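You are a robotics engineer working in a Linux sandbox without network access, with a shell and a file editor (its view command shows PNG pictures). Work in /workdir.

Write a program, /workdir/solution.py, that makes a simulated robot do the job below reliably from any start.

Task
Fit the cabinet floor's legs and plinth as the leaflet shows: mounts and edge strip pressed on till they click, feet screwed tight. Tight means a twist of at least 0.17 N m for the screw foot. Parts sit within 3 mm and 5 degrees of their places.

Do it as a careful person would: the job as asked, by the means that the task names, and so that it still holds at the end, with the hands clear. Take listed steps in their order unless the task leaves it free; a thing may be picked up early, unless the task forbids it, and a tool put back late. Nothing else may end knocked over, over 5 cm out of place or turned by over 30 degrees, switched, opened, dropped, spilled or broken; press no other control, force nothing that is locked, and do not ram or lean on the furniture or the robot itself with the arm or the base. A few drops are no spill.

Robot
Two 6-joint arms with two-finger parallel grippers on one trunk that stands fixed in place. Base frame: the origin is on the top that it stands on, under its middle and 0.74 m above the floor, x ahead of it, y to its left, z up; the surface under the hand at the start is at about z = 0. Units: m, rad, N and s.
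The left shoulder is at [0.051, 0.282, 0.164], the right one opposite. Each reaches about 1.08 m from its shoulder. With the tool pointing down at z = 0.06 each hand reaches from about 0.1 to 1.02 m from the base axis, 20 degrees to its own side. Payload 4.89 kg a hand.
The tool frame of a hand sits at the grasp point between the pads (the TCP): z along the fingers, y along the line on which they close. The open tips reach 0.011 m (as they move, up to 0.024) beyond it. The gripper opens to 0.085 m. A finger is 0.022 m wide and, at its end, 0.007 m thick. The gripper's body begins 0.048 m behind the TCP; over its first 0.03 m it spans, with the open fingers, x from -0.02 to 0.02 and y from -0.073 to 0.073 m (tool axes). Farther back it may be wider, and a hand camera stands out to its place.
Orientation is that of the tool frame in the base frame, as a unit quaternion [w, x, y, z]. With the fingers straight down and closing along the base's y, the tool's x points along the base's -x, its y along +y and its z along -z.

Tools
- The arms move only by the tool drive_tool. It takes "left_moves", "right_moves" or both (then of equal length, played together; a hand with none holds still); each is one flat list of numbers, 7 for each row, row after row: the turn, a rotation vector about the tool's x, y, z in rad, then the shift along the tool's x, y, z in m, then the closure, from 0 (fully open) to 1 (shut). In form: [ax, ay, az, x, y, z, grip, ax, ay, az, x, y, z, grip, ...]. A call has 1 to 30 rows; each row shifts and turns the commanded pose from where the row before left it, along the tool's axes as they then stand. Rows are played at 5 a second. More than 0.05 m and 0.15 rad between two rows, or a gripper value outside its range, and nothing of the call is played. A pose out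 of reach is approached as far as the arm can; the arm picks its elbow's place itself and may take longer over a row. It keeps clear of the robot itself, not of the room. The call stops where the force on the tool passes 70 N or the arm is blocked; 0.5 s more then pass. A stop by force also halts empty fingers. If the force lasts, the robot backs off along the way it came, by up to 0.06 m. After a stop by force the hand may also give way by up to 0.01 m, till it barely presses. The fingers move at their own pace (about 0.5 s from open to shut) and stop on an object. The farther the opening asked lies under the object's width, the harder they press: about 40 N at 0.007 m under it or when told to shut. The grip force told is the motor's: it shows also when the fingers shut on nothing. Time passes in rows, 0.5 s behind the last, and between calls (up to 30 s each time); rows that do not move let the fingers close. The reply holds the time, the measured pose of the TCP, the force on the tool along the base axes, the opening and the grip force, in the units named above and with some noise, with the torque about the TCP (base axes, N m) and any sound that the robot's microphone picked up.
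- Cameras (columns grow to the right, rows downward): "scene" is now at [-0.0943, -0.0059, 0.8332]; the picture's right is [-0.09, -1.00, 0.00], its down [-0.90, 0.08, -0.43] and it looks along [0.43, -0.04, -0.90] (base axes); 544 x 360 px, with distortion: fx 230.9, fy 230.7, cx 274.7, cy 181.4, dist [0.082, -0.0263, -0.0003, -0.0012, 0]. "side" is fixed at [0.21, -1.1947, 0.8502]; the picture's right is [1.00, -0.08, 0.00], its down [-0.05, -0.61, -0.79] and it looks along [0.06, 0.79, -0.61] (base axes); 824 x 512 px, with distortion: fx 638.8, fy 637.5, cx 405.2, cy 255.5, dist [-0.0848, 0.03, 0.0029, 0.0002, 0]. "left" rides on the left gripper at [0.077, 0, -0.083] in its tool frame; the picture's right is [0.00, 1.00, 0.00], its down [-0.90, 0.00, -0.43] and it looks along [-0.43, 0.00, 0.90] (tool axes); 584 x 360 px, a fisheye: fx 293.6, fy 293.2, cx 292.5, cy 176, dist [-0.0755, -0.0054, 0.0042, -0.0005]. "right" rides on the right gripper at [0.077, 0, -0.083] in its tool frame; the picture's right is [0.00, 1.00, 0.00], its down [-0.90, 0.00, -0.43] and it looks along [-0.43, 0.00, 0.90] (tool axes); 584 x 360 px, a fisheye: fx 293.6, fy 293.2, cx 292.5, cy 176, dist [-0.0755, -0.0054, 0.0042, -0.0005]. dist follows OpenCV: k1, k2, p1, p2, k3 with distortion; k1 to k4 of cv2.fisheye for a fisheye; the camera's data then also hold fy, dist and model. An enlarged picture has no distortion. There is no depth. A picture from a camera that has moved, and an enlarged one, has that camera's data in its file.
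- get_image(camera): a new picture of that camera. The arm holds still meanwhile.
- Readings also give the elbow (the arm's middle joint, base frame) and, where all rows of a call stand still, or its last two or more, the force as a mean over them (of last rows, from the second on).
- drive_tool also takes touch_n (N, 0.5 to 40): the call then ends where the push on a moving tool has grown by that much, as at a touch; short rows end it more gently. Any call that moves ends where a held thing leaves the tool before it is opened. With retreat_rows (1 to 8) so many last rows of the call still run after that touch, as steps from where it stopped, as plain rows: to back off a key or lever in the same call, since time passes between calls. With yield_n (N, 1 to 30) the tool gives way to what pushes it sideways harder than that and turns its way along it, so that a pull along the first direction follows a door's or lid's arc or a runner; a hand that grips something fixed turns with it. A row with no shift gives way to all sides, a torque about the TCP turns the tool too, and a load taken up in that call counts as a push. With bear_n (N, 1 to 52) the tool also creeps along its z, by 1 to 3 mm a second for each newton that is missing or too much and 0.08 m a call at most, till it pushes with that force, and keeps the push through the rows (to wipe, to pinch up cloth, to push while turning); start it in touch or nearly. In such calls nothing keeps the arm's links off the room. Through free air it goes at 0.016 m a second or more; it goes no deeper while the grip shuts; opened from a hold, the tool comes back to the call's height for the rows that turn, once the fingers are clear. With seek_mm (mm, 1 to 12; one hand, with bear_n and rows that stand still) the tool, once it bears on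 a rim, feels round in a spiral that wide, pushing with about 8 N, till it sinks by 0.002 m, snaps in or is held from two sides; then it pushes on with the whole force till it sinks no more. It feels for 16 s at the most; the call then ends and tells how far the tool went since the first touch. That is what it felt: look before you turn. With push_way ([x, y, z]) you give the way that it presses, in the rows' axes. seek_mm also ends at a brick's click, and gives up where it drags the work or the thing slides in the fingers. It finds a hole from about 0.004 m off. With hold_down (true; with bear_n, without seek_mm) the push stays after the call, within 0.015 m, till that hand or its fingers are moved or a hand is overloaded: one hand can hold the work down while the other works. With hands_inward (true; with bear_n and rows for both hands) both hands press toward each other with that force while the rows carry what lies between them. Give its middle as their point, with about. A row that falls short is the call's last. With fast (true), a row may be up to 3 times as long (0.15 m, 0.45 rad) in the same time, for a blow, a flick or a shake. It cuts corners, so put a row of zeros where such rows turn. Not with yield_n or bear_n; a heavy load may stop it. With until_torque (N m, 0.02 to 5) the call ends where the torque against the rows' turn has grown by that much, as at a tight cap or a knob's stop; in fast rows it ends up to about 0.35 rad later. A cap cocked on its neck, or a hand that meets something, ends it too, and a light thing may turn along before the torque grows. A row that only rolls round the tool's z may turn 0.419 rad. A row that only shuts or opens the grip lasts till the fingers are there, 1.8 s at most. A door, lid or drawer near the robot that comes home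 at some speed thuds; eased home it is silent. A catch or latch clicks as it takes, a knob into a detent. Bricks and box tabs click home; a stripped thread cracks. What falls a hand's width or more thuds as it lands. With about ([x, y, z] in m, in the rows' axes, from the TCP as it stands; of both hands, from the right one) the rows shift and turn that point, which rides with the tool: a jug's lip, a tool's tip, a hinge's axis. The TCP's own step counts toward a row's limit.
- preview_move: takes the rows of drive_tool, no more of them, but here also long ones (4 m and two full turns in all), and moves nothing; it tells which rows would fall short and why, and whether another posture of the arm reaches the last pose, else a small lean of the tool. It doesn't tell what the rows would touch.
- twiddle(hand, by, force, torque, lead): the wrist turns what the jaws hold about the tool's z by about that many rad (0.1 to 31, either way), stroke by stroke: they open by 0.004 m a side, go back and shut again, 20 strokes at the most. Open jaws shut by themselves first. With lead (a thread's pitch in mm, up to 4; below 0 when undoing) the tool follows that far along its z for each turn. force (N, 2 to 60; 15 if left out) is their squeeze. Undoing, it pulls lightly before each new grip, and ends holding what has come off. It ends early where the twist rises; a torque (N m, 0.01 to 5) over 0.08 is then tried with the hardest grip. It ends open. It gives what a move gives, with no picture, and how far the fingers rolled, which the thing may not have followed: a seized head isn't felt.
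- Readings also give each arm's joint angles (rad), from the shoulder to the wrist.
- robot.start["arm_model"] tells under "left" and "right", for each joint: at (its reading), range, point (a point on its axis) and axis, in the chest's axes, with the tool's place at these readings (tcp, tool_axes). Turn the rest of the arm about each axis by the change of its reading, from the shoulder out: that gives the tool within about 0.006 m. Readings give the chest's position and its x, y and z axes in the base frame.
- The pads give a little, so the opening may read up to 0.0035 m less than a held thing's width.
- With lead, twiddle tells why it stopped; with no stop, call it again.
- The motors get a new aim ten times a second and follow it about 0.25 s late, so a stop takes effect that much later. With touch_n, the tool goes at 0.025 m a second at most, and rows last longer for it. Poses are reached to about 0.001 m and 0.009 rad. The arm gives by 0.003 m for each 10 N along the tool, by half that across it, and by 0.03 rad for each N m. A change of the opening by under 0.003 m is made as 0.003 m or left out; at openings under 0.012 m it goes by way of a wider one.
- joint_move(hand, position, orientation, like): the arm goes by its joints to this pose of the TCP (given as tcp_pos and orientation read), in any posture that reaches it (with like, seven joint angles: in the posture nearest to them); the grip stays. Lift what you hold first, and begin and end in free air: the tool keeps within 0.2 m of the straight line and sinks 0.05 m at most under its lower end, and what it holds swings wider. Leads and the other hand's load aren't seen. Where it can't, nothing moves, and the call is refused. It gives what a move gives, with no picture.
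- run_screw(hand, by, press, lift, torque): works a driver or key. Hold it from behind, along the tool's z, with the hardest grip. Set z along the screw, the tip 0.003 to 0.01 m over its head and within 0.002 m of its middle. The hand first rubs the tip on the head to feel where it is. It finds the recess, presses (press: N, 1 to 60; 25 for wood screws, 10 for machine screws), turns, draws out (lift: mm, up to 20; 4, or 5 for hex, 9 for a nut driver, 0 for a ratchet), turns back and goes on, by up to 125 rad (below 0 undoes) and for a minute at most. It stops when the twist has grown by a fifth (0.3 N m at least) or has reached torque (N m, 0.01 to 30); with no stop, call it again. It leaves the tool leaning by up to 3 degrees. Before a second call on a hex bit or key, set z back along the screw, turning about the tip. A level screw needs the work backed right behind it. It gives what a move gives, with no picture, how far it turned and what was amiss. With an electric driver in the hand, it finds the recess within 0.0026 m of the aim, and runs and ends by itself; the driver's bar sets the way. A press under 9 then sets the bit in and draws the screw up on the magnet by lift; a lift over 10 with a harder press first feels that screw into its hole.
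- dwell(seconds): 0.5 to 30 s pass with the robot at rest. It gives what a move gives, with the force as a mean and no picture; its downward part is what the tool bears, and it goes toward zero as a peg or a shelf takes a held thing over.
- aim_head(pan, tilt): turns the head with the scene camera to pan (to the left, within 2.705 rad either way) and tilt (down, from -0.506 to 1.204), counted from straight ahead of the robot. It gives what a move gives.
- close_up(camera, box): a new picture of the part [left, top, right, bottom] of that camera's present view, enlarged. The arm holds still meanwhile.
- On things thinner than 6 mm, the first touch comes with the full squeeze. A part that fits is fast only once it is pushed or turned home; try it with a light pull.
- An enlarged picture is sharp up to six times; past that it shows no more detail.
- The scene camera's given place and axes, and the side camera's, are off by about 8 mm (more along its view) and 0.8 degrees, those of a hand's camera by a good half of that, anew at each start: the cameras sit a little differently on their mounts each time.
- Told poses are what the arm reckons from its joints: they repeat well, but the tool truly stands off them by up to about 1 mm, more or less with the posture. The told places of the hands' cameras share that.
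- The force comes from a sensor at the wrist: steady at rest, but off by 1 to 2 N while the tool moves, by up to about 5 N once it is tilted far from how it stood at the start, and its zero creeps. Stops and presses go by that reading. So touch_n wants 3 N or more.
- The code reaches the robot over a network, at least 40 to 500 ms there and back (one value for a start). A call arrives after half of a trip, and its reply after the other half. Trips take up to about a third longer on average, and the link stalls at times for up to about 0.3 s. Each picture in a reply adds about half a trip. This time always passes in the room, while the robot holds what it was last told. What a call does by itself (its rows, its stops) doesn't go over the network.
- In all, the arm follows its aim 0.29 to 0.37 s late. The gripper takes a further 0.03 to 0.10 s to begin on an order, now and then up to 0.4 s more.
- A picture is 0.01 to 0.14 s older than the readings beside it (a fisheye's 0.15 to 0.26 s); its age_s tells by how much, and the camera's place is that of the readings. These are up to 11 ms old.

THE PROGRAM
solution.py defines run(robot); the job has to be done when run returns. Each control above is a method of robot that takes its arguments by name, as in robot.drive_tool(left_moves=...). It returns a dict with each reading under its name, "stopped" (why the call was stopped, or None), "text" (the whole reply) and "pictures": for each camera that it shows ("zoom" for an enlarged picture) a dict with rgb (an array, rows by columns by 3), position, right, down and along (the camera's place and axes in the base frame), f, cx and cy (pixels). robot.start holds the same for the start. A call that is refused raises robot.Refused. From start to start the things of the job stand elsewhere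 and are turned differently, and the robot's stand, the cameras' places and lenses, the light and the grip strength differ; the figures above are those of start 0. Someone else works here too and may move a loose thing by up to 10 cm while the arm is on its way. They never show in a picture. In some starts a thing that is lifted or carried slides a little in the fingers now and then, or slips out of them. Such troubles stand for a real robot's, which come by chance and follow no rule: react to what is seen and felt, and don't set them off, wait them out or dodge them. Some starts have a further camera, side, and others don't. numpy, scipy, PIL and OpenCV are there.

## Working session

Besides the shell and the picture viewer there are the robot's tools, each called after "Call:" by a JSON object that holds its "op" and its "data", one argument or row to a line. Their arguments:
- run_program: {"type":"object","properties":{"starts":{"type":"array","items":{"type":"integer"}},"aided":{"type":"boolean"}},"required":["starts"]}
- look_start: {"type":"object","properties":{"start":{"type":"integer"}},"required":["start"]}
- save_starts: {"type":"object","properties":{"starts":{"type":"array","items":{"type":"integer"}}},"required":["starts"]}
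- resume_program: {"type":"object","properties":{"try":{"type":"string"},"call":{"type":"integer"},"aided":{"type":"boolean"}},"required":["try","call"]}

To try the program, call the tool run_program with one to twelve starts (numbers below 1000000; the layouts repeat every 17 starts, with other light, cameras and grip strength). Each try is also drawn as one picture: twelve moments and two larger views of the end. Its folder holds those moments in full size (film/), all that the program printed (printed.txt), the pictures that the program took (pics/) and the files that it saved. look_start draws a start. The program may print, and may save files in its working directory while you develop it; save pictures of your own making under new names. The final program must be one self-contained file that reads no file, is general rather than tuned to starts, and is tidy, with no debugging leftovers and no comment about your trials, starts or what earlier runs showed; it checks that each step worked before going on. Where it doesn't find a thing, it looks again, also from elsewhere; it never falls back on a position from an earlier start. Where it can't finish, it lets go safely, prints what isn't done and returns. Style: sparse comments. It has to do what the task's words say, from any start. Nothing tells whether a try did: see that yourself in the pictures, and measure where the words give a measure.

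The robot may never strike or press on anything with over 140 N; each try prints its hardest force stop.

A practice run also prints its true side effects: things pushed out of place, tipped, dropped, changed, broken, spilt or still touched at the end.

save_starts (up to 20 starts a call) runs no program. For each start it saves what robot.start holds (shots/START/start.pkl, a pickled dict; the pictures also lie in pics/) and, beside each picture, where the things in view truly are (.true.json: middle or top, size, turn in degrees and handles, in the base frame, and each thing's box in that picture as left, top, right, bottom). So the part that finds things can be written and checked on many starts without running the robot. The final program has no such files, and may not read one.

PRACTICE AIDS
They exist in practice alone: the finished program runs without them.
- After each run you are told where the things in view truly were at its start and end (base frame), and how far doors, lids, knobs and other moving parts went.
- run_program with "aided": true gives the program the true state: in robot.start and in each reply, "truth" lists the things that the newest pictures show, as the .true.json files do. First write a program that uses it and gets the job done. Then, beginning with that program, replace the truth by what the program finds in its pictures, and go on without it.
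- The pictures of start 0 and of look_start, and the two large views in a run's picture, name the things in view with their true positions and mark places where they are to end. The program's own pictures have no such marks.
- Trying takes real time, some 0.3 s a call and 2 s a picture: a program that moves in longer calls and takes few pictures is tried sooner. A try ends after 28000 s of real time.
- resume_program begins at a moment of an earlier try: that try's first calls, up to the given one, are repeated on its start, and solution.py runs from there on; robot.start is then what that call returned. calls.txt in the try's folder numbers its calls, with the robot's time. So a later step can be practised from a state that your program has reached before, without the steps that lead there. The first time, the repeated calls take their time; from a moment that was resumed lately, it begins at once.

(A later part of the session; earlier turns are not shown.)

```bash
cd /workdir && cat src/a_geom.py src/b_solid.py src/d_kit.py src/e_view.py
```

```text
import math
import re

import cv2
import numpy as np
from scipy.spatial.transform import Rotation

X, Y, Z = np.eye(3)


# ---------------------------------------------------------------- geometry

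def unit(v):
    v = np.asarray(v, float)
    return v / np.maximum(np.linalg.norm(v, axis=-1, keepdims=True), 1e-12)


def rot(v):
    return cv2.Rodrigues(np.asarray(v, float).reshape(3, 1))[0]


def rotvec(R):
    return Rotation.from_matrix(R).as_rotvec()


def pose(R=None, p=(0, 0, 0)):
    T = np.eye(4)
    if R is not None:
        T[:3, :3] = R
    T[:3, 3] = p
    return T


def inv(T):
    return pose(T[:3, :3].T, -T[:3, :3].T @ T[:3, 3])


def apply(T, pts):
    return np.asarray(pts, float) @ T[:3, :3].T + T[:3, 3]


def shift(x=0.0, y=0.0, z=0.0):
    return pose(None, (x, y, z))


def spin(angle):
    return pose(rot(Z * angle))


def moved(T, by):
    return pose(T[:3, :3], T[:3, 3] + by)


def flat_pose(x, y, z, yaw):
    return pose(rot(Z * yaw), (x, y, z))


def heading(angle):
    return np.array([math.cos(angle), math.sin(angle), 0.0])


def yaw_of(T):
    return math.atan2(T[1, 0], T[0, 0])


def wrap(angle, period=2 * math.pi):
    return (angle + period / 2) % period - period / 2


def angle_between(a, b):
    return math.acos(float(np.clip(unit(a) @ unit(b), -1, 1)))


def frame(z, y):
    z = unit(z)
    y = unit(y - z * (y @ z))
    return np.column_stack([np.cross(y, z), y, z])


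def apart(A, B):
    return np.linalg.norm(A[:3, 3] - B[:3, 3]), np.linalg.norm(rotvec(A[:3, :3].T @ B[:3, :3]))


def line(A, B, step=0.04, turn=0.13):
    dist, ang = apart(A, B)
    n = max(1, math.ceil(dist / step), math.ceil(ang / turn))
    w = rotvec(A[:3, :3].T @ B[:3, :3])
    return [pose(A[:3, :3] @ rot(w * k / n), A[:3, 3] + (B[:3, 3] - A[:3, 3]) * k / n) for k in range(1, n + 1)]


def ring(radius, z, n=24, centre=(0, 0)):
    a = np.arange(n) * 2 * math.pi / n
    return np.column_stack([centre[0] + radius * np.cos(a), centre[1] + radius * np.sin(a), np.full(n, z)])


# ---------------------------------------------------------------- solids

class Solid:
    """A box with rounded upright edges; a cylinder and a capsule are special cases."""

    def __init__(self, T, half, corner=0.0, grow=0.0, bevel=(0.0, 0.0)):
        self.T, self.half, self.corner, self.grow, self.bevel = T, np.array(half, float), corner, grow, bevel
        self.reach = np.abs(T[:3, :3]) @ self.half + grow

    def at(self, T, grow=0.0):
        return Solid(T @ self.T, self.half, self.corner, self.grow + grow, self.bevel)

    def distance(self, pts):
        d = np.abs((pts - self.T[:3, 3]) @ self.T[:3, :3]) - self.half
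        x, y, z = d[..., 0] + self.corner, d[..., 1] + self.corner, d[..., 2]
        r = np.hypot(np.maximum(x, 0), np.maximum(y, 0)) + np.minimum(np.maximum(x, y), 0) - self.corner
        return np.hypot(np.maximum(r, 0), np.maximum(z, 0)) + np.minimum(np.maximum(r, z), 0) - self.grow

    def corners(self, n=32):
        a = (np.arange(n if self.corner else 4) + 0.5) * 2 * math.pi / (n if self.corner else 4)
        way = np.column_stack([np.cos(a), np.sin(a)])
        core, h = np.sign(way) * (self.half[:2] - self.corner), self.half[2]
        levels = []
        for sign, bevel in zip((-1, 1), self.bevel):
            levels += [(self.corner - bevel, sign * h)] + [(self.corner, sign * (h - bevel))] * (bevel > 0)
        return apply(self.T, np.vstack([np.column_stack([core + r * way, np.full(len(a), z)]) for r, z in levels]))

    def edges(self, spacing):
        """Points along all edges, each with the two faces' normals, the outward way and the edge's way."""
        v = self.corners().reshape(-1, 32 if self.corner else 4, 3)
        ahead = np.roll(v, -1, 1)
        sides, cap = unit(np.cross((ahead - v)[:-1], v[1:] - v[:-1])), self.T[:3, 2] + 0 * v[:1]
        faces = np.vstack([-cap, sides, cap])
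        a, b, one, other = (np.vstack(pair).reshape(-1, 3) for pair in (
            (v, v[:-1]), (ahead, v[1:]), (faces[:-1], sides), (faces[1:], np.roll(sides, 1, 1))))
        counts = np.ceil(np.linalg.norm(b - a, axis=1) / spacing).astype(int)
        share = np.concatenate([(np.arange(n) + 0.5) / n for n in counts])
        out = np.repeat(np.stack([a, one, other, one + other, b - a], 1), counts, 0)
        out[:, 0] += share[:, None] * out[:, 4]
        return out


def box(x, y, z, corner=0.0, bevel=(0.0, 0.0)):
    span = np.array([np.array([-s, s]) if np.isscalar(s) else s for s in (x, y, z)], float)
    return Solid(pose(None, span.mean(1)), np.abs(span[:, 1] - span[:, 0]) / 2, corner, bevel=bevel)


def cylinder(r, z, x=0.0, y=0.0, bevel=(0.0, 0.0)):
    return box((x - r, x + r), (y - r, y + r), z, r, bevel)


def capsule(a, b, r):
    along = np.subtract(b, a)
    R = frame(along, np.eye(3)[np.argmin(np.abs(along))])
    return Solid(pose(R, np.add(a, b) / 2), (0, 0, np.linalg.norm(along) / 2), grow=r)


def gaps(solids, pts, radii=0.0, most=0.05):
    """Distance of each ball from the nearest solid, capped at most."""
    shape = pts.shape[:-1]
    radii = np.broadcast_to(radii, shape).ravel()
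    pts = pts.reshape(-1, 3)
    out = np.full(len(pts), most)
    x, y, z = np.ascontiguousarray(pts.T)
    span, low, high = radii + most, pts.min(0), pts.max(0)
    widest = span.max()
    for s in solids:
        c, e = s.T[:3, 3], s.reach
        if (c - e - widest > high).any() or (c + e + widest < low).any():
            continue
        near = np.flatnonzero(np.abs(y - c[1]) < span + e[1])
        near = near[(np.abs(x[near] - c[0]) < span[near] + e[0]) & (np.abs(z[near] - c[2]) < span[near] + e[2])]
        if len(near):
            out[near] = np.minimum(out[near], s.distance(pts[near]) - radii[near])
    return out.reshape(shape)


# ---------------------------------------------------------------- the kit and its surroundings

class Kind:
    """A shape with its colour, the turn after which it looks the same, and how many there are."""

    def __init__(self, name, colour, solids, period, count=1, sides=None):
        self.name, self.colour, self.solids, self.period, self.count = name, colour, solids, period, count
        self.sides = sides or colour
        self.corners = [s.corners() for s in solids]
        pts = np.vstack(self.corners)
        self.middle = (pts.min(0) + pts.max(0)) / 2
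        self.radius = np.linalg.norm(pts - self.middle, axis=1).max()
        self.edges = np.vstack([s.edges(0.0015 if self.radius < 0.1 else 0.003) for s in solids])
        self.rests = [self.resting(np.eye(3))]
        self.stable = list(self.rests)

    def resting(self, R, level=0.0):
        """The pose, centred over the origin, in which the thing touches a level surface."""
        T = pose(R, -R @ self.middle)
        return moved(T, Z * (level - apply(T, np.vstack(self.corners))[:, 2].min()))

    def balls(self, T):
        """Small balls over the thing's surface, for checking the way while it is carried."""
        pts = self.edges[:, 0]
        pts = pts[np.unique(np.floor(pts / 0.012 + 0.5), axis=0, return_index=True)[1]]
        return np.column_stack([apply(T, pts), np.tile((0.0015, 0.001), (len(pts), 1))])


class Thing:
    def __init__(self, kind, T, score=0.0):
        self.kind, self.T, self.views, self.score, self.backing = kind, T, [], score, 0.0
        self.doubted = False

    def centre(self):
        return apply(self.T, self.kind.middle)

    def bottom(self):
        return apply(self.T, np.vstack(self.kind.corners))[:, 2].min()

    def solids(self, grow=0.0):
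        return [s.at(self.T, grow) for s in self.kind.solids]


def tipped(degrees, roll=0.0):
    return rot(X * math.radians(degrees)) @ rot(Z * math.radians(roll))


SEATS = [(x, y) for y in (-0.052, 0.052) for x in (-0.105, 0.105)]
HOLES = [(x + side, y, 0.0056) for x, y in SEATS for side in (-0.016, 0.016)]
SOCKETS = [(x, y, r) for x, r in ((-0.0595, 0.0062), (-0.0275, 0.0062), (0.043, 0.0128)) for y in (-0.045, 0.045)]

PANEL = Kind("panel", "white", [box(0.15, 0.1, (-0.018, 0))], 2 * math.pi)
MOUNT = Kind("mount", "dark", [box(0.029, 0.021, (0, 0.0045), 0.008), cylinder(0.017, (0.0045, 0.05), bevel=(0, 0.001))]
             + [cylinder(0.005, (-0.011, 0), x, bevel=(0.0017, 0)) for x in (-0.016, 0.016)], math.pi, 4)
CLIP = Kind("clip", "red", [cylinder(0.022, (0, 0.022)), box(0.012, (-0.0486, -0.018), (0, 0.0035)),
                            box(0.012, (-0.0317, -0.028), (0, 0.03)), box(0.012, (-0.049, -0.0448), (0, 0.03))],
            2 * math.pi, 2)
FOOT = Kind("foot", "grey", [cylinder(0.0115, (0, 0.016), bevel=(0.002, 0)), cylinder(0.017, (0.016, 0.044)),
                             cylinder(0.0258, (0.044, 0.056))], 0, 4)
BOARD = Kind("board", "brown", [box(0.148, 0.006, (0, 0.078))], math.pi)
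STRIP = Kind("strip", "grey", [box(0.1515, 0.00925, (0, 0.015))], math.pi, sides="pale")
BLOCK = Kind("block", "wood", [box(0.079, 0.079, (0, 0.024))], 2 * math.pi, 2)
CARTON = Kind("carton", "grey", [box(0.055, 0.04, (0, 0.06))], math.pi)
LEAFLET = Kind("leaflet", "grey", [box(0.21, 0.002, (0, 0.297)).at(pose(tipped(-27), (0, -0.095, 0.001))),
                                   box(0.21, 0.0965, (0, 0.004))], 2 * math.pi)
LONG = BOARD, STRIP
STAND = [box(0.108, 0.021, (-0.008, 0.02))]
PROP = [box(0.21, (0.02, 0.1), (0, 0.22)), box(0.21, (-0.035, 0.1), (0, 0.11))]

# The ways in which each thing may lie, the usual ones first.
PANEL.rests = [PANEL.resting(np.eye(3), 0.003)]
BOARD.rests = [BOARD.resting(np.eye(3), 0.008)] + [BOARD.resting(tipped(roll)) for roll in (0, 90, 30, -30, 60, -60)]
STRIP.rests += [STRIP.resting(tipped(roll)) for roll in (90, 180)]
FOOT.rests += [FOOT.resting(tipped(72)), FOOT.resting(tipped(180))]
MOUNT.rests = [MOUNT.resting(tipped(95)), MOUNT.resting(tipped(0), 0.013), MOUNT.resting(tipped(32)),
               MOUNT.resting(tipped(105, 90)), MOUNT.resting(tipped(180)), MOUNT.resting(tipped(90), 0.011)]
CLIP.rests += [CLIP.resting(tipped(172)), CLIP.resting(tipped(90) @ rot(Z * 1.37)), CLIP.resting(tipped(90) @ rot(Z * -1.37))]
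MOUNT.stable = [MOUNT.rests[0], MOUNT.rests[2]]
FOOT.stable = FOOT.rests + [FOOT.resting(tipped(72, roll)) for roll in range(30, 180, 30)]


def top_edges(kind, holes):
    """The rim of a slab's top and of the holes in it."""
    top, way = kind.corners[0][:, 2].max(), ring(1, 0, 16)
    return np.vstack([kind.edges[kind.edges[:, 0, 2] > top - 1e-6]] + [
        np.stack([r * way + (x, y, top), 0 * way - Z, 0 * way + Z, -way, np.cross(Z, way)], 1) for x, y, r in holes])


# These rims also show against the slab's own side: the panel's brown front and all sides of a block.
PANEL.edges, BLOCK.edges = top_edges(PANEL, HOLES), top_edges(BLOCK, SOCKETS)
PANEL.edges[PANEL.edges[:, 0, 1] < -0.0999, 1] = -Z
BLOCK.edges[:, 1:3] = Z, -Z


# ---------------------------------------------------------------- pictures

def above(value, level, soft):
    return np.clip(0.5 + (value - level) / (2 * soft), 0, 1)


# Each rule takes brightness, redness and yellowness as log ratios, with the bare bench at zero.
COLOURS = {
    "bench": lambda l, a, b: above(-np.abs(a), -0.08, 0.02) * above(-np.abs(b), -0.1, 0.02),
    "dark": lambda l, a, b: above(-1.22 * np.exp(l) - a - b, -0.58, 0.08) * above(a - b, -0.12, 0.05),
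    "grey": lambda l, a, b: above(-b - 0.05 * l, 0.1, 0.035) * above(a - b, -0.08, 0.04) * above(l, -1.2, 0.2),
    "pale": lambda l, a, b: np.maximum(COLOURS["grey"](l, a, b), 0.45 * above(-np.abs(a + 0.06), -0.08, 0.02)
                                       * above(-np.abs(b + 0.07), -0.08, 0.02) * above(l, -0.6, 0.1)),
    "white": lambda l, a, b: above(l, -0.12, 0.12) * above(-a - b, 0.15, 0.06),
    "red": lambda l, a, b: above(a, 0.22, 0.07) * above(a - b, 0.14, 0.04),
    "brown": lambda l, a, b: above(a - b, 0.07, 0.03) * above(a, -0.02, 0.03) * above(-a, -0.28 + 0.08 * l, 0.06),
    "wood": lambda l, a, b: above(l, -0.15, 0.15) * above(b, -0.2, 0.05),
    "blue": lambda l, a, b: above(-b, 0.42, 0.08),
}


class Eye:
    """How a hand's camera really sits, relative to where it is said to be, and the tone in which it shows the bench."""

    def __init__(self):
        self.T, self.tone, self.casts = np.eye(4), np.array([5.24, 0.13, 0.23]), []

    def adapt(self, shades):
        """Tells which pixels are bare bench, the warmest large area in the first pictures, and takes their tone."""
        lit = shades[(shades[..., 0] > 4.4) & (shades[..., 0] + shades[..., 1] < 5.54)]
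        if len(self.casts) < 7 and len(lit):
            warmth = lit[:, 1] + lit[:, 2]
            self.casts.append(np.median(lit[np.abs(warmth - np.quantile(warmth, 0.75, method="lower")) < 0.05], 0))
        cast = np.median(self.casts or [self.tone], 0)
        bench = (np.abs(shades - (5.1, cast[1], cast[2] + 0.03)) < (0.7, 0.09, 0.14)).all(2)
        if bench.mean() > 0.04:
            self.tone = np.median(shades[bench], 0)
        return bench


class View:
    """A picture with its camera's place; the robot's own body is masked out."""

    def __init__(self, picture, eye, robot=()):
        u, _, vt = np.linalg.svd(np.column_stack([picture["right"], picture["down"], picture["along"]]))
        self.told, self.eye, self.maps = pose(u @ vt, picture["position"]), eye, {}
        self.focal = np.array([picture["f"], picture.get("fy", picture["f"])])
        self.centre = np.array([picture["cx"], picture["cy"]])
        self.bend = picture["dist"] if picture.get("model") == "fisheye" else None
        self.rgb = cv2.GaussianBlur(np.asarray(picture["rgb"], np.float32), (0, 0), 0.7)
        self.robot = robot
        self.mask()
        r, g, b = cv2.split(np.log(self.rgb + 4))
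        self.shades = np.dstack([g, r - g, g - b])
        some = self.shades[2::4, 2::4]
        bench = eye.adapt(some)
        self.shades -= eye.tone.astype(np.float32)
        spread = lambda m: cv2.GaussianBlur(m.astype(np.float32), (0, 0), self.focal[0] / 28)
        self.shades[..., 0] -= cv2.resize(spread(some[..., 0] * bench) / (spread(bench) + 0.02), g.shape[::-1])

    @property
    def T(self):
        return self.told @ self.eye.T

    def project(self, pts):
        T = self.T
        c = (pts - T[:3, 3]) @ T[:3, :3]
        if self.bend is None:
            return c[..., :2] / np.maximum(c[..., 2:], 1e-3) * self.focal + self.centre
        r = np.hypot(c[..., 0], c[..., 1]) + 1e-12
        t = np.minimum(np.arctan2(r, c[..., 2]), 1.6)
        return c[..., :2] * (t * np.polyval([*self.bend[::-1], 1], t * t) / r)[..., None] * self.focal + self.centre

    def mask(self):
        self.open = np.zeros(self.rgb.shape[:2], np.float32)
        cv2.circle(self.open, np.int32(self.centre), int(0.95 * self.focal[0]) if self.bend is not None else 2000, 1, -1)
        self.open[:2] = self.open[-2:] = self.open[:, :2] = self.open[:, -2:] = 0
        for s in self.robot:
            beads = apply(s.T, np.outer(np.linspace(-1, 1, 1 + math.ceil(4 * s.half[2] / s.grow)), s.half))
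            way = beads - self.T[:3, 3]
            far = np.linalg.norm(way, axis=1)
            for uv, d, ahead in zip(self.project(beads), far, way @ self.T[:3, 2]):
                if ahead > 0.2 * d and d > 1.2 * s.grow:
                    cv2.circle(self.open, np.int32(uv.round()), int(self.focal[0] * math.asin(s.grow / d) + 4), 0, -1)

    def colour(self, name):
        if name not in self.maps:
            self.maps[name] = COLOURS[name](*cv2.split(self.shades)).astype(np.float32)
        return self.maps[name]


def sample(image, uv):
    uv = np.asarray(uv, np.float32)
    out = cv2.remap(image, uv.reshape(len(uv), -1, 2), None, cv2.INTER_LINEAR)
    return out.reshape(uv.shape[:-1] + image.shape[2:])


RAY = 0.003 + 0.3 * np.linspace(0, 1, 36) ** 2.2


def hidden(pts, camera, solids, steps=RAY):
    """Whether a solid lies on the line of sight to each point."""
    if not len(pts) or not solids:
        return np.zeros(len(pts), bool)
    way = camera - pts
    steps = np.minimum(steps, np.linalg.norm(way, axis=1, keepdims=True))
    return (gaps(solids, pts[:, None] + unit(way)[:, None] * steps[..., None], most=1e-4) < 0).any(1)
```

```bash
cd /workdir && cat src/f_fit.py src/g_find.py src/i_survey.py
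```

```text
# ---------------------------------------------------------------- fitting a shape to the edges in pictures

def outline(thing, view, others):
    """The visible points of a thing's outline, with the outward way of each in the picture."""
    camera, e = view.T[:3, 3], thing.kind.edges
    facing = np.einsum("ijk,ik->ij", e[:, 1:3], apply(inv(thing.T), camera) - e[:, 0]) > 0
    e = e[facing[:, 0] != facing[:, 1]] @ thing.T[:3, :3].T
    pts = e[:, 0] + thing.T[:3, 3]
    if len(pts):
        uv = view.project(pts)
        keep = np.unique(np.floor(uv / 3) @ (1, 4096), return_index=True)[1]
        keep = keep[sample(view.open, uv[keep]) > 0.99]
        e, pts = e[keep], pts[keep]
    out = unit(np.cross(camera - pts, e[:, 4]))
    out *= np.sign((out * e[:, 3]).sum(1))[:, None]
    keep = ~hidden(pts, camera, others)
    if len(thing.kind.solids) > 1:
        keep &= ~hidden(pts + 0.0012 * out, camera, thing.solids(), np.arange(-0.06, 0.06, 0.003))
    pts, along, out = pts[keep], unit(e[keep, 4]), out[keep]
    uv = view.project(pts)
    normal = unit((view.project(pts + 1e-4 * along) - uv)[:, ::-1] * (1, -1))
    return pts, normal * np.sign(((view.project(pts + 1e-4 * out) - uv) * normal).sum(1))[:, None]


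def find_edges(view, pts, normal, colour, reach):
    """Offset, in pixels along each normal, of the best step out of the colour; NaN where there is none."""
    reach = np.clip(reach * view.focal[0] / np.linalg.norm(pts - view.T[:3, 3], axis=1, keepdims=True), 2.5, 30)
    s = np.arange(-int(reach.max()) - 4, int(reach.max()) + 5)
    uv = view.project(pts)[:, None] + normal[:, None] * s[:, None]
    step = np.linalg.norm(np.gradient(sample(view.rgb, uv), axis=1), axis=2)
    inside, clear = sample(view.colour(colour), uv), sample(view.open, uv)
    before, after = (np.roll(inside, 2 * k, 1) + np.roll(inside, 3 * k, 1) for k in (1, -1))
    peak = (step >= np.roll(step, 1, 1)) & (step > np.roll(step, -1, 1)) & (np.abs(s) <= reach) & (clear > 0.99)
    score = peak * np.sqrt(step) * before / 2 * (1 - 0.35 * after) * np.exp(-0.7 * (s / reach) ** 2)
    i, j = np.arange(len(pts)), np.clip(score.argmax(1), 1, len(s) - 2)
    a, b, c = step[i, j - 1], step[i, j], step[i, j + 1]
    return np.where((score[i, j] > 0.5) & (b > 2.5), s[j] + (a - c) / np.minimum(2 * (a - 2 * b + c), -1e-6), np.nan), reach[:, 0]


def fit(things, views, others, spread, reach=0.008, axes=np.eye(3), eyes=()):
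    """Moves the things as one body onto their edges. spread is the doubt beforehand: three turns and three
    shifts in the given axes. Any eyes are calibrated as well. Returns, for each view, the points that were
    looked for and those that were found."""
    first = 6 + 6 * len(eyes)
    doubt = np.r_[spread, [0.01, 0.01, 0.01, 0.005, 0.005, 0.005] * len(eyes), [0.0004, 0.0004, 0.0004, 0.4] * len(views)]
    x, counts = np.zeros(len(doubt)), np.zeros((len(views), 2))
    for stage, span in enumerate(reach * np.array([1, 0.7, 0.4, 0.2, 0.1, 0.1])):
        rows, misses, scales, weights, owner = [], [], [], [], []
        pivot = things[0].centre()
        counts[:] = 0
        for k, view in enumerate(views):
            for thing in things:
                pts, normal = outline(thing, view, others + [s for t in things if t is not thing for s in t.solids()])
                if len(pts) < 3:
                    continue
                slope = np.column_stack([((view.project(pts + 1e-5 * d) - view.project(pts)) * normal).sum(1) * 1e5
                                         for d in np.eye(3)])
                miss, pixels = find_edges(view, pts, normal, thing.kind.sides, span)
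                J = np.zeros((len(pts), len(x)))
                J[:, :6] = np.hstack([np.cross(pts - pivot, slope) @ axes, slope @ axes])
                if view.eye in eyes:
                    R, at = view.T[:3, :3], 6 + 6 * eyes.index(view.eye)
                    J[:, at:at + 6] = -np.hstack([np.cross(pts - view.T[:3, 3], slope) @ R, slope @ R])
                J[:, first + 4 * k:][:, :4] = np.column_stack([slope, np.full(len(pts), thing is things[0])])
                ok = ~np.isnan(miss)
                counts[k, 0] += len(pts)
                rows.append(J[ok])
                misses.append((miss - J[:, first:] @ x[first:])[ok])
                scales.append(np.maximum(0.25 * pixels[ok], 0.6))
                weights.append(np.full(ok.sum(), 4 * min(1, 40 / len(pts))))
                owner.append(np.full(ok.sum(), k))
        if not rows:
            break
        J, miss, scale, weight, owner = map(np.concatenate, (rows, misses, scales, weights, owner))
        step = np.zeros(len(x))
        for _ in range(5):
            w = weight * (0.6 / scale) ** 2 / (1 + ((miss - J @ step) / scale) ** 2)
            step = np.linalg.solve(J.T @ (J * w[:, None]) + np.diag(doubt ** -2), J.T @ (w * miss) - x / doubt ** 2)
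        x += step
        counts[:, 1] = np.bincount(owner, np.abs(miss - J @ step) < 1.2, len(views))
        change = shift(*pivot) @ pose(rot(axes @ step[:3]), axes @ step[3:6]) @ shift(*-pivot)
        for thing in things:
            thing.T = change @ thing.T
        for eye, d in zip(eyes, step[6:first].reshape(-1, 6)):
            eye.T = eye.T @ pose(rot(d[:3]), d[3:])
    return counts


def support(counts):
    return counts[:, 1].sum() / (counts[:, 0].sum() + 5)


# ---------------------------------------------------------------- finding things by their silhouettes

def level_grid(centre, cell, half):
    x, y = np.meshgrid(*(np.arange(-n, n + 1) * cell for n in half))
    return np.add(centre, np.dstack([x, y, 0 * x]))


def find_bench(views):
    """The rectangle of the plane z = 0 that holds the most bench and the least of anything else."""
    grid = level_grid((0.35, 0, 0), 0.01, (65, 100)).reshape(-1, 3)
    seen = shown = 0
    for view in views:
        uv = view.project(grid)
        clear = sample(view.open, uv)
        seen, shown = seen + clear, shown + clear * sample(view.colour("bench"), uv)
    votes, options = (shown - 0.35 * seen) / np.maximum(seen, 1), []
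    for angle in np.radians(np.arange(-44, 46, 2)):
        cells = np.int32((grid @ rot(Z * angle))[:, :2] / 0.01 + 150.5)
        table = np.bincount(cells @ (300, 1), votes, 300 * 300).reshape(300, 300)
        spans = [(0, 300), (120, 180)]
        for axis in 0, 1, 0, 1:
            total = np.r_[0, np.cumsum(np.moveaxis(table, axis, 0)[:, slice(*spans[1 - axis])].sum(1))]
            end = (total - np.minimum.accumulate(total)).argmax()
            spans[axis] = end - total[end::-1].argmin(), end
        options.append((table[slice(*spans[0]), slice(*spans[1])].sum(), angle, (np.array(spans) - 150.5) * 0.01))
    _, angle, (x, y) = max(options, key=lambda o: o[0])
    return box(x + (0.01, -0.01), y + (0.01, -0.01), 1).at(spin(angle))


class Layers:
    """What the views show of one colour, laid on a level grid through the height of a kind of thing."""

    def __init__(self, kind, views, bench, known, centre, span):
        self.kind, self.cell = kind, min(0.001 + kind.radius / 50, 0.006) * (2 if np.max(span) > 0.3 else 1)
        self.centre = np.array([*centre[:2], apply(kind.rests[0], kind.middle)[2]])
        self.half, self.span = int((1.4 * kind.radius + 0.012) / self.cell), np.int32(np.broadcast_to(span, 2) / self.cell)
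        grid = level_grid(self.centre, self.cell, self.span + self.half)
        known = [t for t in known if t.kind is not BLOCK and (t.kind is not PANEL or kind.colour not in ("dark", "red"))]
        self.layers = []
        for view in views:
            camera, uv = view.T[:3, 3], view.project(grid)
            far, height = np.linalg.norm(grid - camera, axis=2), camera[2] - self.centre[2]
            weight = sample(view.open, uv) * above(height / far, 0.5, 0.1) * 0.4 / far
            if height > self.centre[2] + 0.05 and weight.max() > 0.1:
                weight *= bench.distance(camera + (grid - camera) * camera[2] / height) < 0
                for things, grow in (known, 0.002), ([t for t in known if t.kind in (LEAFLET, CARTON)], 0.015):
                    weight *= cv2.dilate(self.shadow(things, camera, far.shape), None, iterations=math.ceil(grow / self.cell)) == 0
                weight = np.float32(weight)
                self.layers.append((camera, weight, weight * sample(view.colour(kind.colour), uv)))
        self.layers = sorted(self.layers, key=lambda layer: -layer[1].sum())[:4 if np.max(span) < 0.3 else None]

    def shadow(self, things, camera, shape):
        mask = np.zeros(shape, np.uint8)
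        for thing in things:
            for pts in thing.kind.corners:
                p = apply(thing.T, pts) - camera
                p = camera + p * ((self.centre[2] - camera[2]) / np.minimum(p[:, 2:], -0.03))
                p = (p - self.centre)[:, :2] / self.cell + (shape[1] // 2, shape[0] // 2)
                cv2.fillConvexPoly(mask, cv2.convexHull(np.int32(p * 16)), 1, cv2.LINE_8, 4)
        return mask

    def merge(self):
        weight, shown = (sum(layer[k] for layer in self.layers) for k in (1, 2))
        seen = np.minimum(weight / 0.5, 1)
        self.layers = [(self.centre + 100 * Z, seen, seen * (shown / (weight + 1e-6)) ** 2)]

    def overlap(self, T):
        """For each shift of the pose over the grid, how well the silhouettes cover the colour, from 0 to 1."""
        thing, size = Thing(self.kind, moved(T, self.centre * (1, 1, 0))), 2 * self.half + 1
        both = either = least = 0
        for camera, weight, shown in self.layers:
            mask = np.float32(self.shadow([thing], camera, (size, size)))
            rim = cv2.dilate(mask, None, iterations=int((0.008 + self.kind.radius / 20) / self.cell))
            mask = (mask + cv2.erode(mask, None)) / 2
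            both = both + cv2.matchTemplate(shown, mask, cv2.TM_CCORR)
            either = either + cv2.matchTemplate(weight, mask, cv2.TM_CCORR) + cv2.matchTemplate(shown, rim - mask, cv2.TM_CCORR)
            least += 0.6 * mask.sum() / len(self.layers)
        return both / np.maximum(either, least + 1)

    def best(self, poses):
        """The score and pose of the best match among the poses and all their shifts."""
        scores = np.array([self.overlap(T) for T in poses])
        return self.pick(poses, scores)[:2]

    def slide(self, T):
        """The pose, moved along the thing's length to where it covers the most of the colour."""
        reach, length = int(0.35 / self.cell), round(2 * self.kind.radius / self.cell)
        pts = apply(T, self.kind.middle + np.outer(np.arange(-reach, reach + 1) * self.cell, X))
        cells = (pts - self.centre)[:, :2] / self.cell + self.span + self.half
        votes = sum(sample(shown - 0.5 * weight, cells) for _, weight, shown in self.layers)
        cover = np.convolve(votes, np.ones(length), "same")
        return T @ shift(self.cell * (np.flatnonzero(cover > cover.max() - 0.5).mean() - reach - (1 - length % 2) / 2))

    def pick(self, poses, scores):
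        k, row, col = np.unravel_index(scores.argmax(), scores.shape)
        x, y = self.centre[:2] + ((col, row) - self.span) * self.cell
        return scores.max(), moved(poses[k], (x, y, 0)), row, col


def turned(kind, rest, arc):
    """The rest at headings so close that the thing's ends move by arc from one to the next."""
    period = kind.period if abs(rest[2, 2]) > 0.999 else 2 * math.pi
    n = max(1, round(period * kind.radius / arc))
    return [spin(period * k / n) @ rest for k in range(n)]


def spots(kind, views, bench, known, count):
    """Likely poses of a kind of thing anywhere on the bench, the best first."""
    layers = Layers(kind, views, bench, known, (0.36, 0), (0.46, 0.8))
    if not layers.layers:
        return []
    layers.merge()
    poses = turned(kind, kind.rests[0], 0.04 if kind.radius < 0.1 or kind is LEAFLET else 0.012)
    scores, out = np.array([layers.overlap(T) for T in poses]), []
    while len(out) < count + 6:
        score, T, row, col = layers.pick(poses, scores)
        if score < 0.12:
            break
        out.append(T)
        n = int(min(1.1 * kind.radius, 0.1) / layers.cell)
        scores[:, max(0, row - n):row + n, max(0, col - n):col + n] = 0
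    return out


def facing_views(thing, views, most=5):
    ways = [view.T[:3, 3] - thing.centre() for view in views]
    near = sorted(range(len(views)), key=lambda k: np.linalg.norm(ways[k]))
    return [views[k] for k in near if unit(ways[k])[2] > 0.4][:most + 3]


def hollowness(T, views):
    """By how much more than a closed face the middle of a strip's underside is darker than both its rims."""
    pts, contrasts = apply(T, level_grid((0, 0, 0), 0.0074, (19, 1))), []
    for view in views:
        uv, way = view.project(pts), view.T[:3, 3] - pts[1]
        shown = (sample(view.open, uv).min(0) > 0.99) & (way @ T[:3, 2] < -1.1 * (way * way).sum(1) - 0.02)
        shade = sample(view.shades[..., 0], uv)[:, shown]
        contrasts += list(np.minimum(shade[0], shade[2]) - shade[1])
    return np.median(contrasts) - 0.07 - 0.13 * abs(T[2, 2]) if len(contrasts) > 8 else 0


def open_side(T, views):
    """The strip's pose or the same turned over, whichever has its channel where the views show it."""
    return max(T, T @ pose(tipped(180), (0, 0, 0.015)), key=lambda T: hollowness(T, views))


def refine(thing, views, bench, known):
    """The thing as fitted to the views, with a score from 0 to 1; it keeps its tilt unless it clearly lies askew."""
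    kind, fits, axes = thing.kind, [], rot(Z * yaw_of(thing.T))
    level = kind is PANEL or kind is BOARD and thing.T[2, 2] > 0.99
    for tilt, lift in [(0.008, 0.0008), (0.15, 0.004)][:1 if level else 2]:
        seen = Thing(kind, thing.T)
        seen.views = views
        spread = [0.008 if kind is STRIP else tilt, tilt, 0.2, 0.005, 0.005, lift]
        counts = fit([seen], views, [s for t in known for s in t.solids()], spread, 0.006, axes)
        layers = Layers(kind, views, bench, known, seen.centre(), 0)
        if counts.any() and layers.layers:
            seen.score = 0.6 * layers.best([moved(seen.T, seen.centre() * (-1, -1, 0))])[0] + 0.4 * support(counts)
            seen.score += 25 * min(seen.bottom() + 0.003, 0) * (kind is not PANEL)
            seen.backing = support(counts[:1])
        if kind is STRIP:
            seen.T = open_side(seen.T, views)
            seen.score += 0.3 * min(hollowness(seen.T, views), 0.15)
        fits.append(seen)
        if seen.score > 0.85:
            break
    return max(fits, key=lambda t: t.score + 0.04 * (t is fits[0]))


def propped(kind, T):
    """Poses near a given one in which a mount or a long thing might lean or lie on other things."""
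    R = T[:3, :3]
    if kind is MOUNT:
        level = unit(np.cross(Z, R[:, 2]) + 1e-3 * X)
        turns = [rot(Z * yaw) @ rot(level * tip) @ R @ rot(Z * roll)
                 for yaw in (-0.25, 0, 0.25) for tip in (-0.25, 0, 0.25) for roll in np.arange(8) * math.pi / 8]
        return [kind.resting(R @ rot(Z * math.pi * (R[2, 1] < 0)), lift) for R in turns for lift in (0, 0.006)]
    level = unit(np.cross(Z, R[:, 0]))
    turns = [rot(Z * yaw) @ rot(level * tip) @ R @ rot(X * roll) for yaw in (-0.04, 0, 0.04)
             for tip in (-0.3, -0.16, -0.07, 0, 0.07, 0.16, 0.3) for roll in ((-0.25, 0, 0.25) if kind is BOARD else (0,))]
    return [kind.resting(R, lift) for R in turns for lift in (0, 0.021, 0.111)]


def identify(kind, views, bench, known, T, fallen=False):
    """The thing that best explains the pictures near a likely pose; a long one may have fallen over if so told."""
    look = lambda T, span: Layers(kind, views, bench, known, apply(T, kind.middle), span)
    ranked = lambda trials: sorted(trials, key=lambda trial: -trial[0])

    def fitted(score, T):
        thing = Thing(kind, T, score)
        return thing if score < 0.3 or kind in (LEAFLET, CARTON) else refine(thing, facing_views(thing, views), bench, known)

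    def aligned(rest, T, layers):
        for step in (0.15, 0.05, 0.02) if kind is LEAFLET else (0.04, 0.015):
            ends = (0, math.pi) if step > 0.1 else (0,)
            score, T = layers.best([spin(yaw_of(T) + k * step + end) @ rest for k in range(-3, 4) for end in ends])
            T = layers.slide(T) if kind is STRIP else T
            layers = look(T, 0.03)
        return score, T

    layers = look(T, 0.012 + kind.radius * (0.5 if kind is STRIP or fallen and kind is BOARD else 0.2))
    if not layers.layers:
        return Thing(kind, T)
    if kind.radius < 0.05:
        below = [t.T[2, 3] + t.kind.corners[0][:, 2].max() for t in known if t.kind in (PANEL, BLOCK)
                 and t.solids()[0].distance(layers.centre * (1, 1, 0) + 0.01 * Z) < 0]
        rests = kind.rests + [moved(rest, Z * level) for level in below[:1] for rest in kind.rests[:5]]
        trials = ranked(layers.best(turned(kind, rest, 0.012)) for rest in rests)
        things = [fitted(*trial) for trial in trials[:3] if trial[0] > trials[0][0] - 0.12]
    else:
        things = [fitted(*aligned(kind.rests[0], T, layers))]
        if fallen and things[0].score < 0.88:
            things += [fitted(*trial) for trial in ranked(aligned(rest, T, layers) for rest in kind.rests[1:])[:2]]
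    best = max(things, key=lambda t: t.score)
    if (kind is MOUNT and best.score > 0.5 or kind in LONG and fallen) and best.score < 0.82:
        layers = look(best.T, 0.008 if kind is MOUNT else 0.06)
        things += [fitted(1, T) for _, T in ranked(layers.best([T]) for T in propped(kind, best.T))[:4]]
    return max(things, key=lambda t: t.score + 0.015 * (kind in LONG and t is things[0]))


def find(kind, views, bench, known, count, fallen=False):
    """Up to count things of a kind that are not among the known ones."""
    found = []
    for T in spots(kind, views, bench, known, count):
        sure = [t for t in found if t.score > 0.76]
        if len(sure) >= count:
            break
        thing = identify(kind, views, bench, known + sure, T, fallen)
        rivals = [t for t in found if np.linalg.norm(thing.centre() - t.centre()) < min(0.8 * kind.radius, 0.1)]
        if thing.score > max([0.3] + [t.score for t in rivals]):
            found = [t for t in found if t not in rivals] + [thing]
    return sorted(found, key=lambda t: -t.score)[:count + 1]


def find_blocks(views, bench, known):
    """The wooden blocks, which have the bench's colour and are told by the pattern of their holes."""
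    cell, seen, dark = 0.003, 0.2, 0
    grid, patch = level_grid((0.36, 0, 0.024), cell, (150, 270)), level_grid((0, 0, 0), cell, (28, 28))
    for view in views:
        uv, way = view.project(grid), grid - view.T[:3, 3]
        weight = sample(view.open, uv) * above(-unit(way)[..., 2], 0.7, 0.1)
        dent = cv2.morphologyEx(sample(view.shades[..., 0], uv), cv2.MORPH_BLACKHAT, np.ones((13, 13)))
        seen, dark = seen + weight, dark + weight * above(dent, 0.2, 0.15)
    poses, holes, scores = turned(BLOCK, np.eye(4), 0.006), [cylinder(r, 1, x, y) for x, y, r in SOCKETS], []
    for T in poses:
        inner = np.float32(above(-gaps(holes, patch @ T[:3, :3]), 0, cell / 2))
        rim = cv2.dilate(inner, None, iterations=3) - inner
        scores.append(cv2.filter2D(np.float32(dark / seen), -1, inner / inner.sum() - rim / rim.sum()))
    scores, found = np.array(scores) * (bench.distance(grid) < -0.05), []
    blockers, spread = [s for t in known for s in t.solids()], (0.002, 0.002, 0.06, 0.005, 0.005, 0.0002)
    for _ in range(BLOCK.count + 3):
        k, row, col = np.unravel_index(scores.argmax(), scores.shape)
        block = Thing(BLOCK, moved(poses[k], grid[row, col] * (1, 1, 0)))
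        block.score = support(fit([block], facing_views(block, views), blockers, spread, 0.005))
        scores *= np.linalg.norm(grid - grid[row, col], axis=2) > (0.14 if block.score > 0.5 else 0.03)
        found.append(block)
    return [t for t in sorted(found, key=lambda t: -t.score)[:BLOCK.count] if t.score > 0.5]


# ---------------------------------------------------------------- getting to know the bench

LOOSE = np.array([0.02, 0.02, 0.06, 0.006, 0.006, 0.0015])
SURE = 0.72


class Bench(Rig):
    def of(self, kind):
        return [t for t in self.things if t.kind is kind]

    def overview(self, hand, x, y, height=0.48):
        along = unit(-Z + 0.8 * (0.38 - x) * X * (x < 0.38))
        q = hand.solve(pose(frame(along, np.cross(along, -Y)), (x, hand.sign * y, height)) @ inv(CAMERA))[0]
        if hand.clearance(q, self.solids(hand), hand.balls())[0] > 0.02:
            try:
                self.travel(hand, q)
                self.note(hand.picture())
            except NoWay:
                pass

    def missing(self, kind):
        return kind.count - len(self.of(kind))

    def gather(self, kind, least=SURE, fallen=False):
        """Adds the things of a kind that the recent views show; returns the doubtful ones."""
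        count = self.missing(kind)
        found = find(kind, self.views, self.top, self.things, count, fallen) if count else []
        for thing in found:
            thing.doubted = fallen and kind in LONG
        self.things += [t for t in found[:count] if t.score > least]
        return [t for t in found if t.score <= least]

    def blind_spot(self, near, tried):
        """The place on the bench that the recent views show worst, by preference near a given one."""
        grid = level_grid((0.36, 0, 0.02), 0.04, (10, 20)).reshape(-1, 3)
        solids = self.blockers() + self.fixtures + POST + [s for hand in self.hands for s in hand.base()]
        grid = grid[(self.top.distance(grid) < -0.02) & (gaps(solids, grid) > -0.003)]
        seen = np.zeros(len(grid))
        for view in self.views:
            far = np.linalg.norm(grid - view.T[:3, 3], axis=1)
            clear = sample(view.open, view.project(grid)) * ~hidden(grid + 0.01 * Z, view.T[:3, 3], solids)
            seen += clear * above((view.T[2, 3] - 0.02) / far, 0.6, 0.1) * np.minimum(0.4 / far, 1) ** 2
        want = np.maximum(1.2 - seen, 0.02) * np.exp(-np.linalg.norm(grid - near, axis=1) / 0.25)
        close = np.exp(-np.linalg.norm(grid[:, None] - np.vstack([grid, *tried]), axis=2) ** 2 / 0.08 ** 2)
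        return grid[(close[:, :len(grid)] @ want / (1 + 5 * close[:, len(grid):].sum(1))).argmax()]

    def search(self, kind, near=(0.3, 0, 0), looks=12):
        """Looks about until all things of a kind are known."""
        tried = []
        for _ in range(looks):
            doubtful = self.gather(kind, SURE, True)
            if not self.missing(kind):
                return True
            places = [t.centre() for t in doubtful if t.score > 0.45
                      and sum(np.linalg.norm(t.centre() - p) < 0.04 for p in tried) < 2]
            tried.append(places[0] if places else self.blind_spot(near, tried))
            close = [v for v in self.views if np.linalg.norm(v.T[:3, 3] - tried[-1]) < 0.35]
            self.look(tried[-1], (0.2 if places else 0.3) + kind.radius, unlike=close)
        self.gather(kind, SURE - 0.1, True)
        return not self.missing(kind)

    def survey(self):
        # Until the tall things are known, the hands stay high and the shoulders do not swing outward.
        self.fixtures = [box(2, 2, (0, 0.07)), box((0.42, 1), 0.6, (0, 0.28))]
        limits = [hand.low[0] for hand in self.hands]
        for hand in self.hands:
            hand.low[0] = min(hand.q[0] - 0.05, -0.3)
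            hand.move(moved(hand.T, Z * max(0.38 - hand.T[2, 3], 0.02)), 0.045, 0)
        for least, *places in ((0.8, (0.43, 0.33), (0.25, 0.1)), (0.8, (0.55, 0.12), (0.36, 0.22, 0.6)),
                               (0.62, (0.3, -0.05), (0.55, 0.4))):
            for hand in sorted(self.hands, key=lambda h: -h.sign * h.T[1, 3]):
                for place in places:
                    self.overview(hand, *place)
            self.top = find_bench(self.views)
            for kind in PANEL, BOARD, LEAFLET:
                self.gather(kind, least if kind is LEAFLET else 0.62)
            if len(self.things) == 3:
                break
        if not self.of(PANEL):
            raise Setback("the panel was not found")
        self.panel = self.of(PANEL)[0]
        self.face_front()
        self.fixtures = [s.at(t.T) for kind, solids in ((BOARD, STAND), (LEAFLET, PROP)) for t in self.of(kind) for s in solids]
        self.fixtures.append(box(2, 2, (0, 0.07)))
        for hand, limit in zip(self.hands, limits):
            hand.low[0] = limit
        for hand in sorted(self.hands, key=lambda h: h.sign * h.T[1, 3]):
            self.circle_panel(hand)
            self.overview(hand, 0.6, 0.45, 0.45)
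            self.overview(hand, 0.28, 0.64, 0.45)
        self.fixtures.pop()
        self.calibrate()
        self.things += find_blocks(self.views, self.top, self.things)
        for kind, least in (MOUNT, SURE), (STRIP, SURE), (CLIP, SURE), (FOOT, SURE), (CARTON, 0.5):
            self.gather(kind, least)
        for kind in BOARD, STRIP, MOUNT, CLIP, FOOT:
            self.search(kind, looks=4)
        self.homes = {t.kind: t.T for t in self.things}

    def face_front(self):
        """Turns the panel's frame so that the printed arrow points along its -y."""
        arrow = level_grid((0, -0.032, 0), 0.004, (3, 4)).reshape(-1, 3)
        blue = [sum((sample(v.colour("blue"), uv) * sample(v.open, uv)).sum()
                    for v in self.views for uv in [v.project(apply(self.panel.T, arrow * side))]) for side in (1, -1)]
        if blue[1] > blue[0]:
            self.panel.T = self.panel.T @ spin(math.pi)

    def circle_panel(self, hand):
        """Pictures of the panel with the wrist rolled and leaning, which show how the camera sits."""
        centre = self.panel.T[:3, 3]
        places = [centre + (x, y, z) for z in (0.19, 0.24, 0.3) for x, y in ((0, 0), (0.05, 0), (0.05, -0.06 * hand.sign))]
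        postures = np.repeat(hand.solve([pose(frame(-Z, Y), p) for p in places])[:, None], 15, 1)
        postures[..., 5] = np.linspace(-2.1, 2.1, 15)
        free = hand.clearance(postures.reshape(-1, 6), self.solids(hand), hand.balls()).reshape(-1, 15).min(1) > 0.015
        if free.any():
            postures = postures[free][0][::1 if hand.q[5] < 0 else -1]
            self.travel(hand, postures[0], postures[3::3])
            self.note(hand.picture())
            for _ in range(2):
                hand.roll((postures[0] - postures[7])[5] * hand.sign, rest=2)
                self.note(hand.picture())
        leaning = LOOK_TURNS[LOOK_TURNS[:, 2, 2] > -0.8]
        for _ in range(1 if free.any() else 3):
            self.look(centre + 0.06 * Z, 0.22, [hand], self.views[-2:], turns=leaning)

    def calibrate(self):
        eyes = [hand.eye for hand in self.hands]
        for reach in 0.014, 0.004:
            fit([self.panel], self.views, self.blockers([self.panel]), LOOSE, reach, eyes=eyes)
            for view in self.views:
                view.mask()
        self.top = find_bench(self.views)
        for board in self.of(BOARD):
            fit([board], facing_views(board, self.views), self.blockers([board]), LOOSE)
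```

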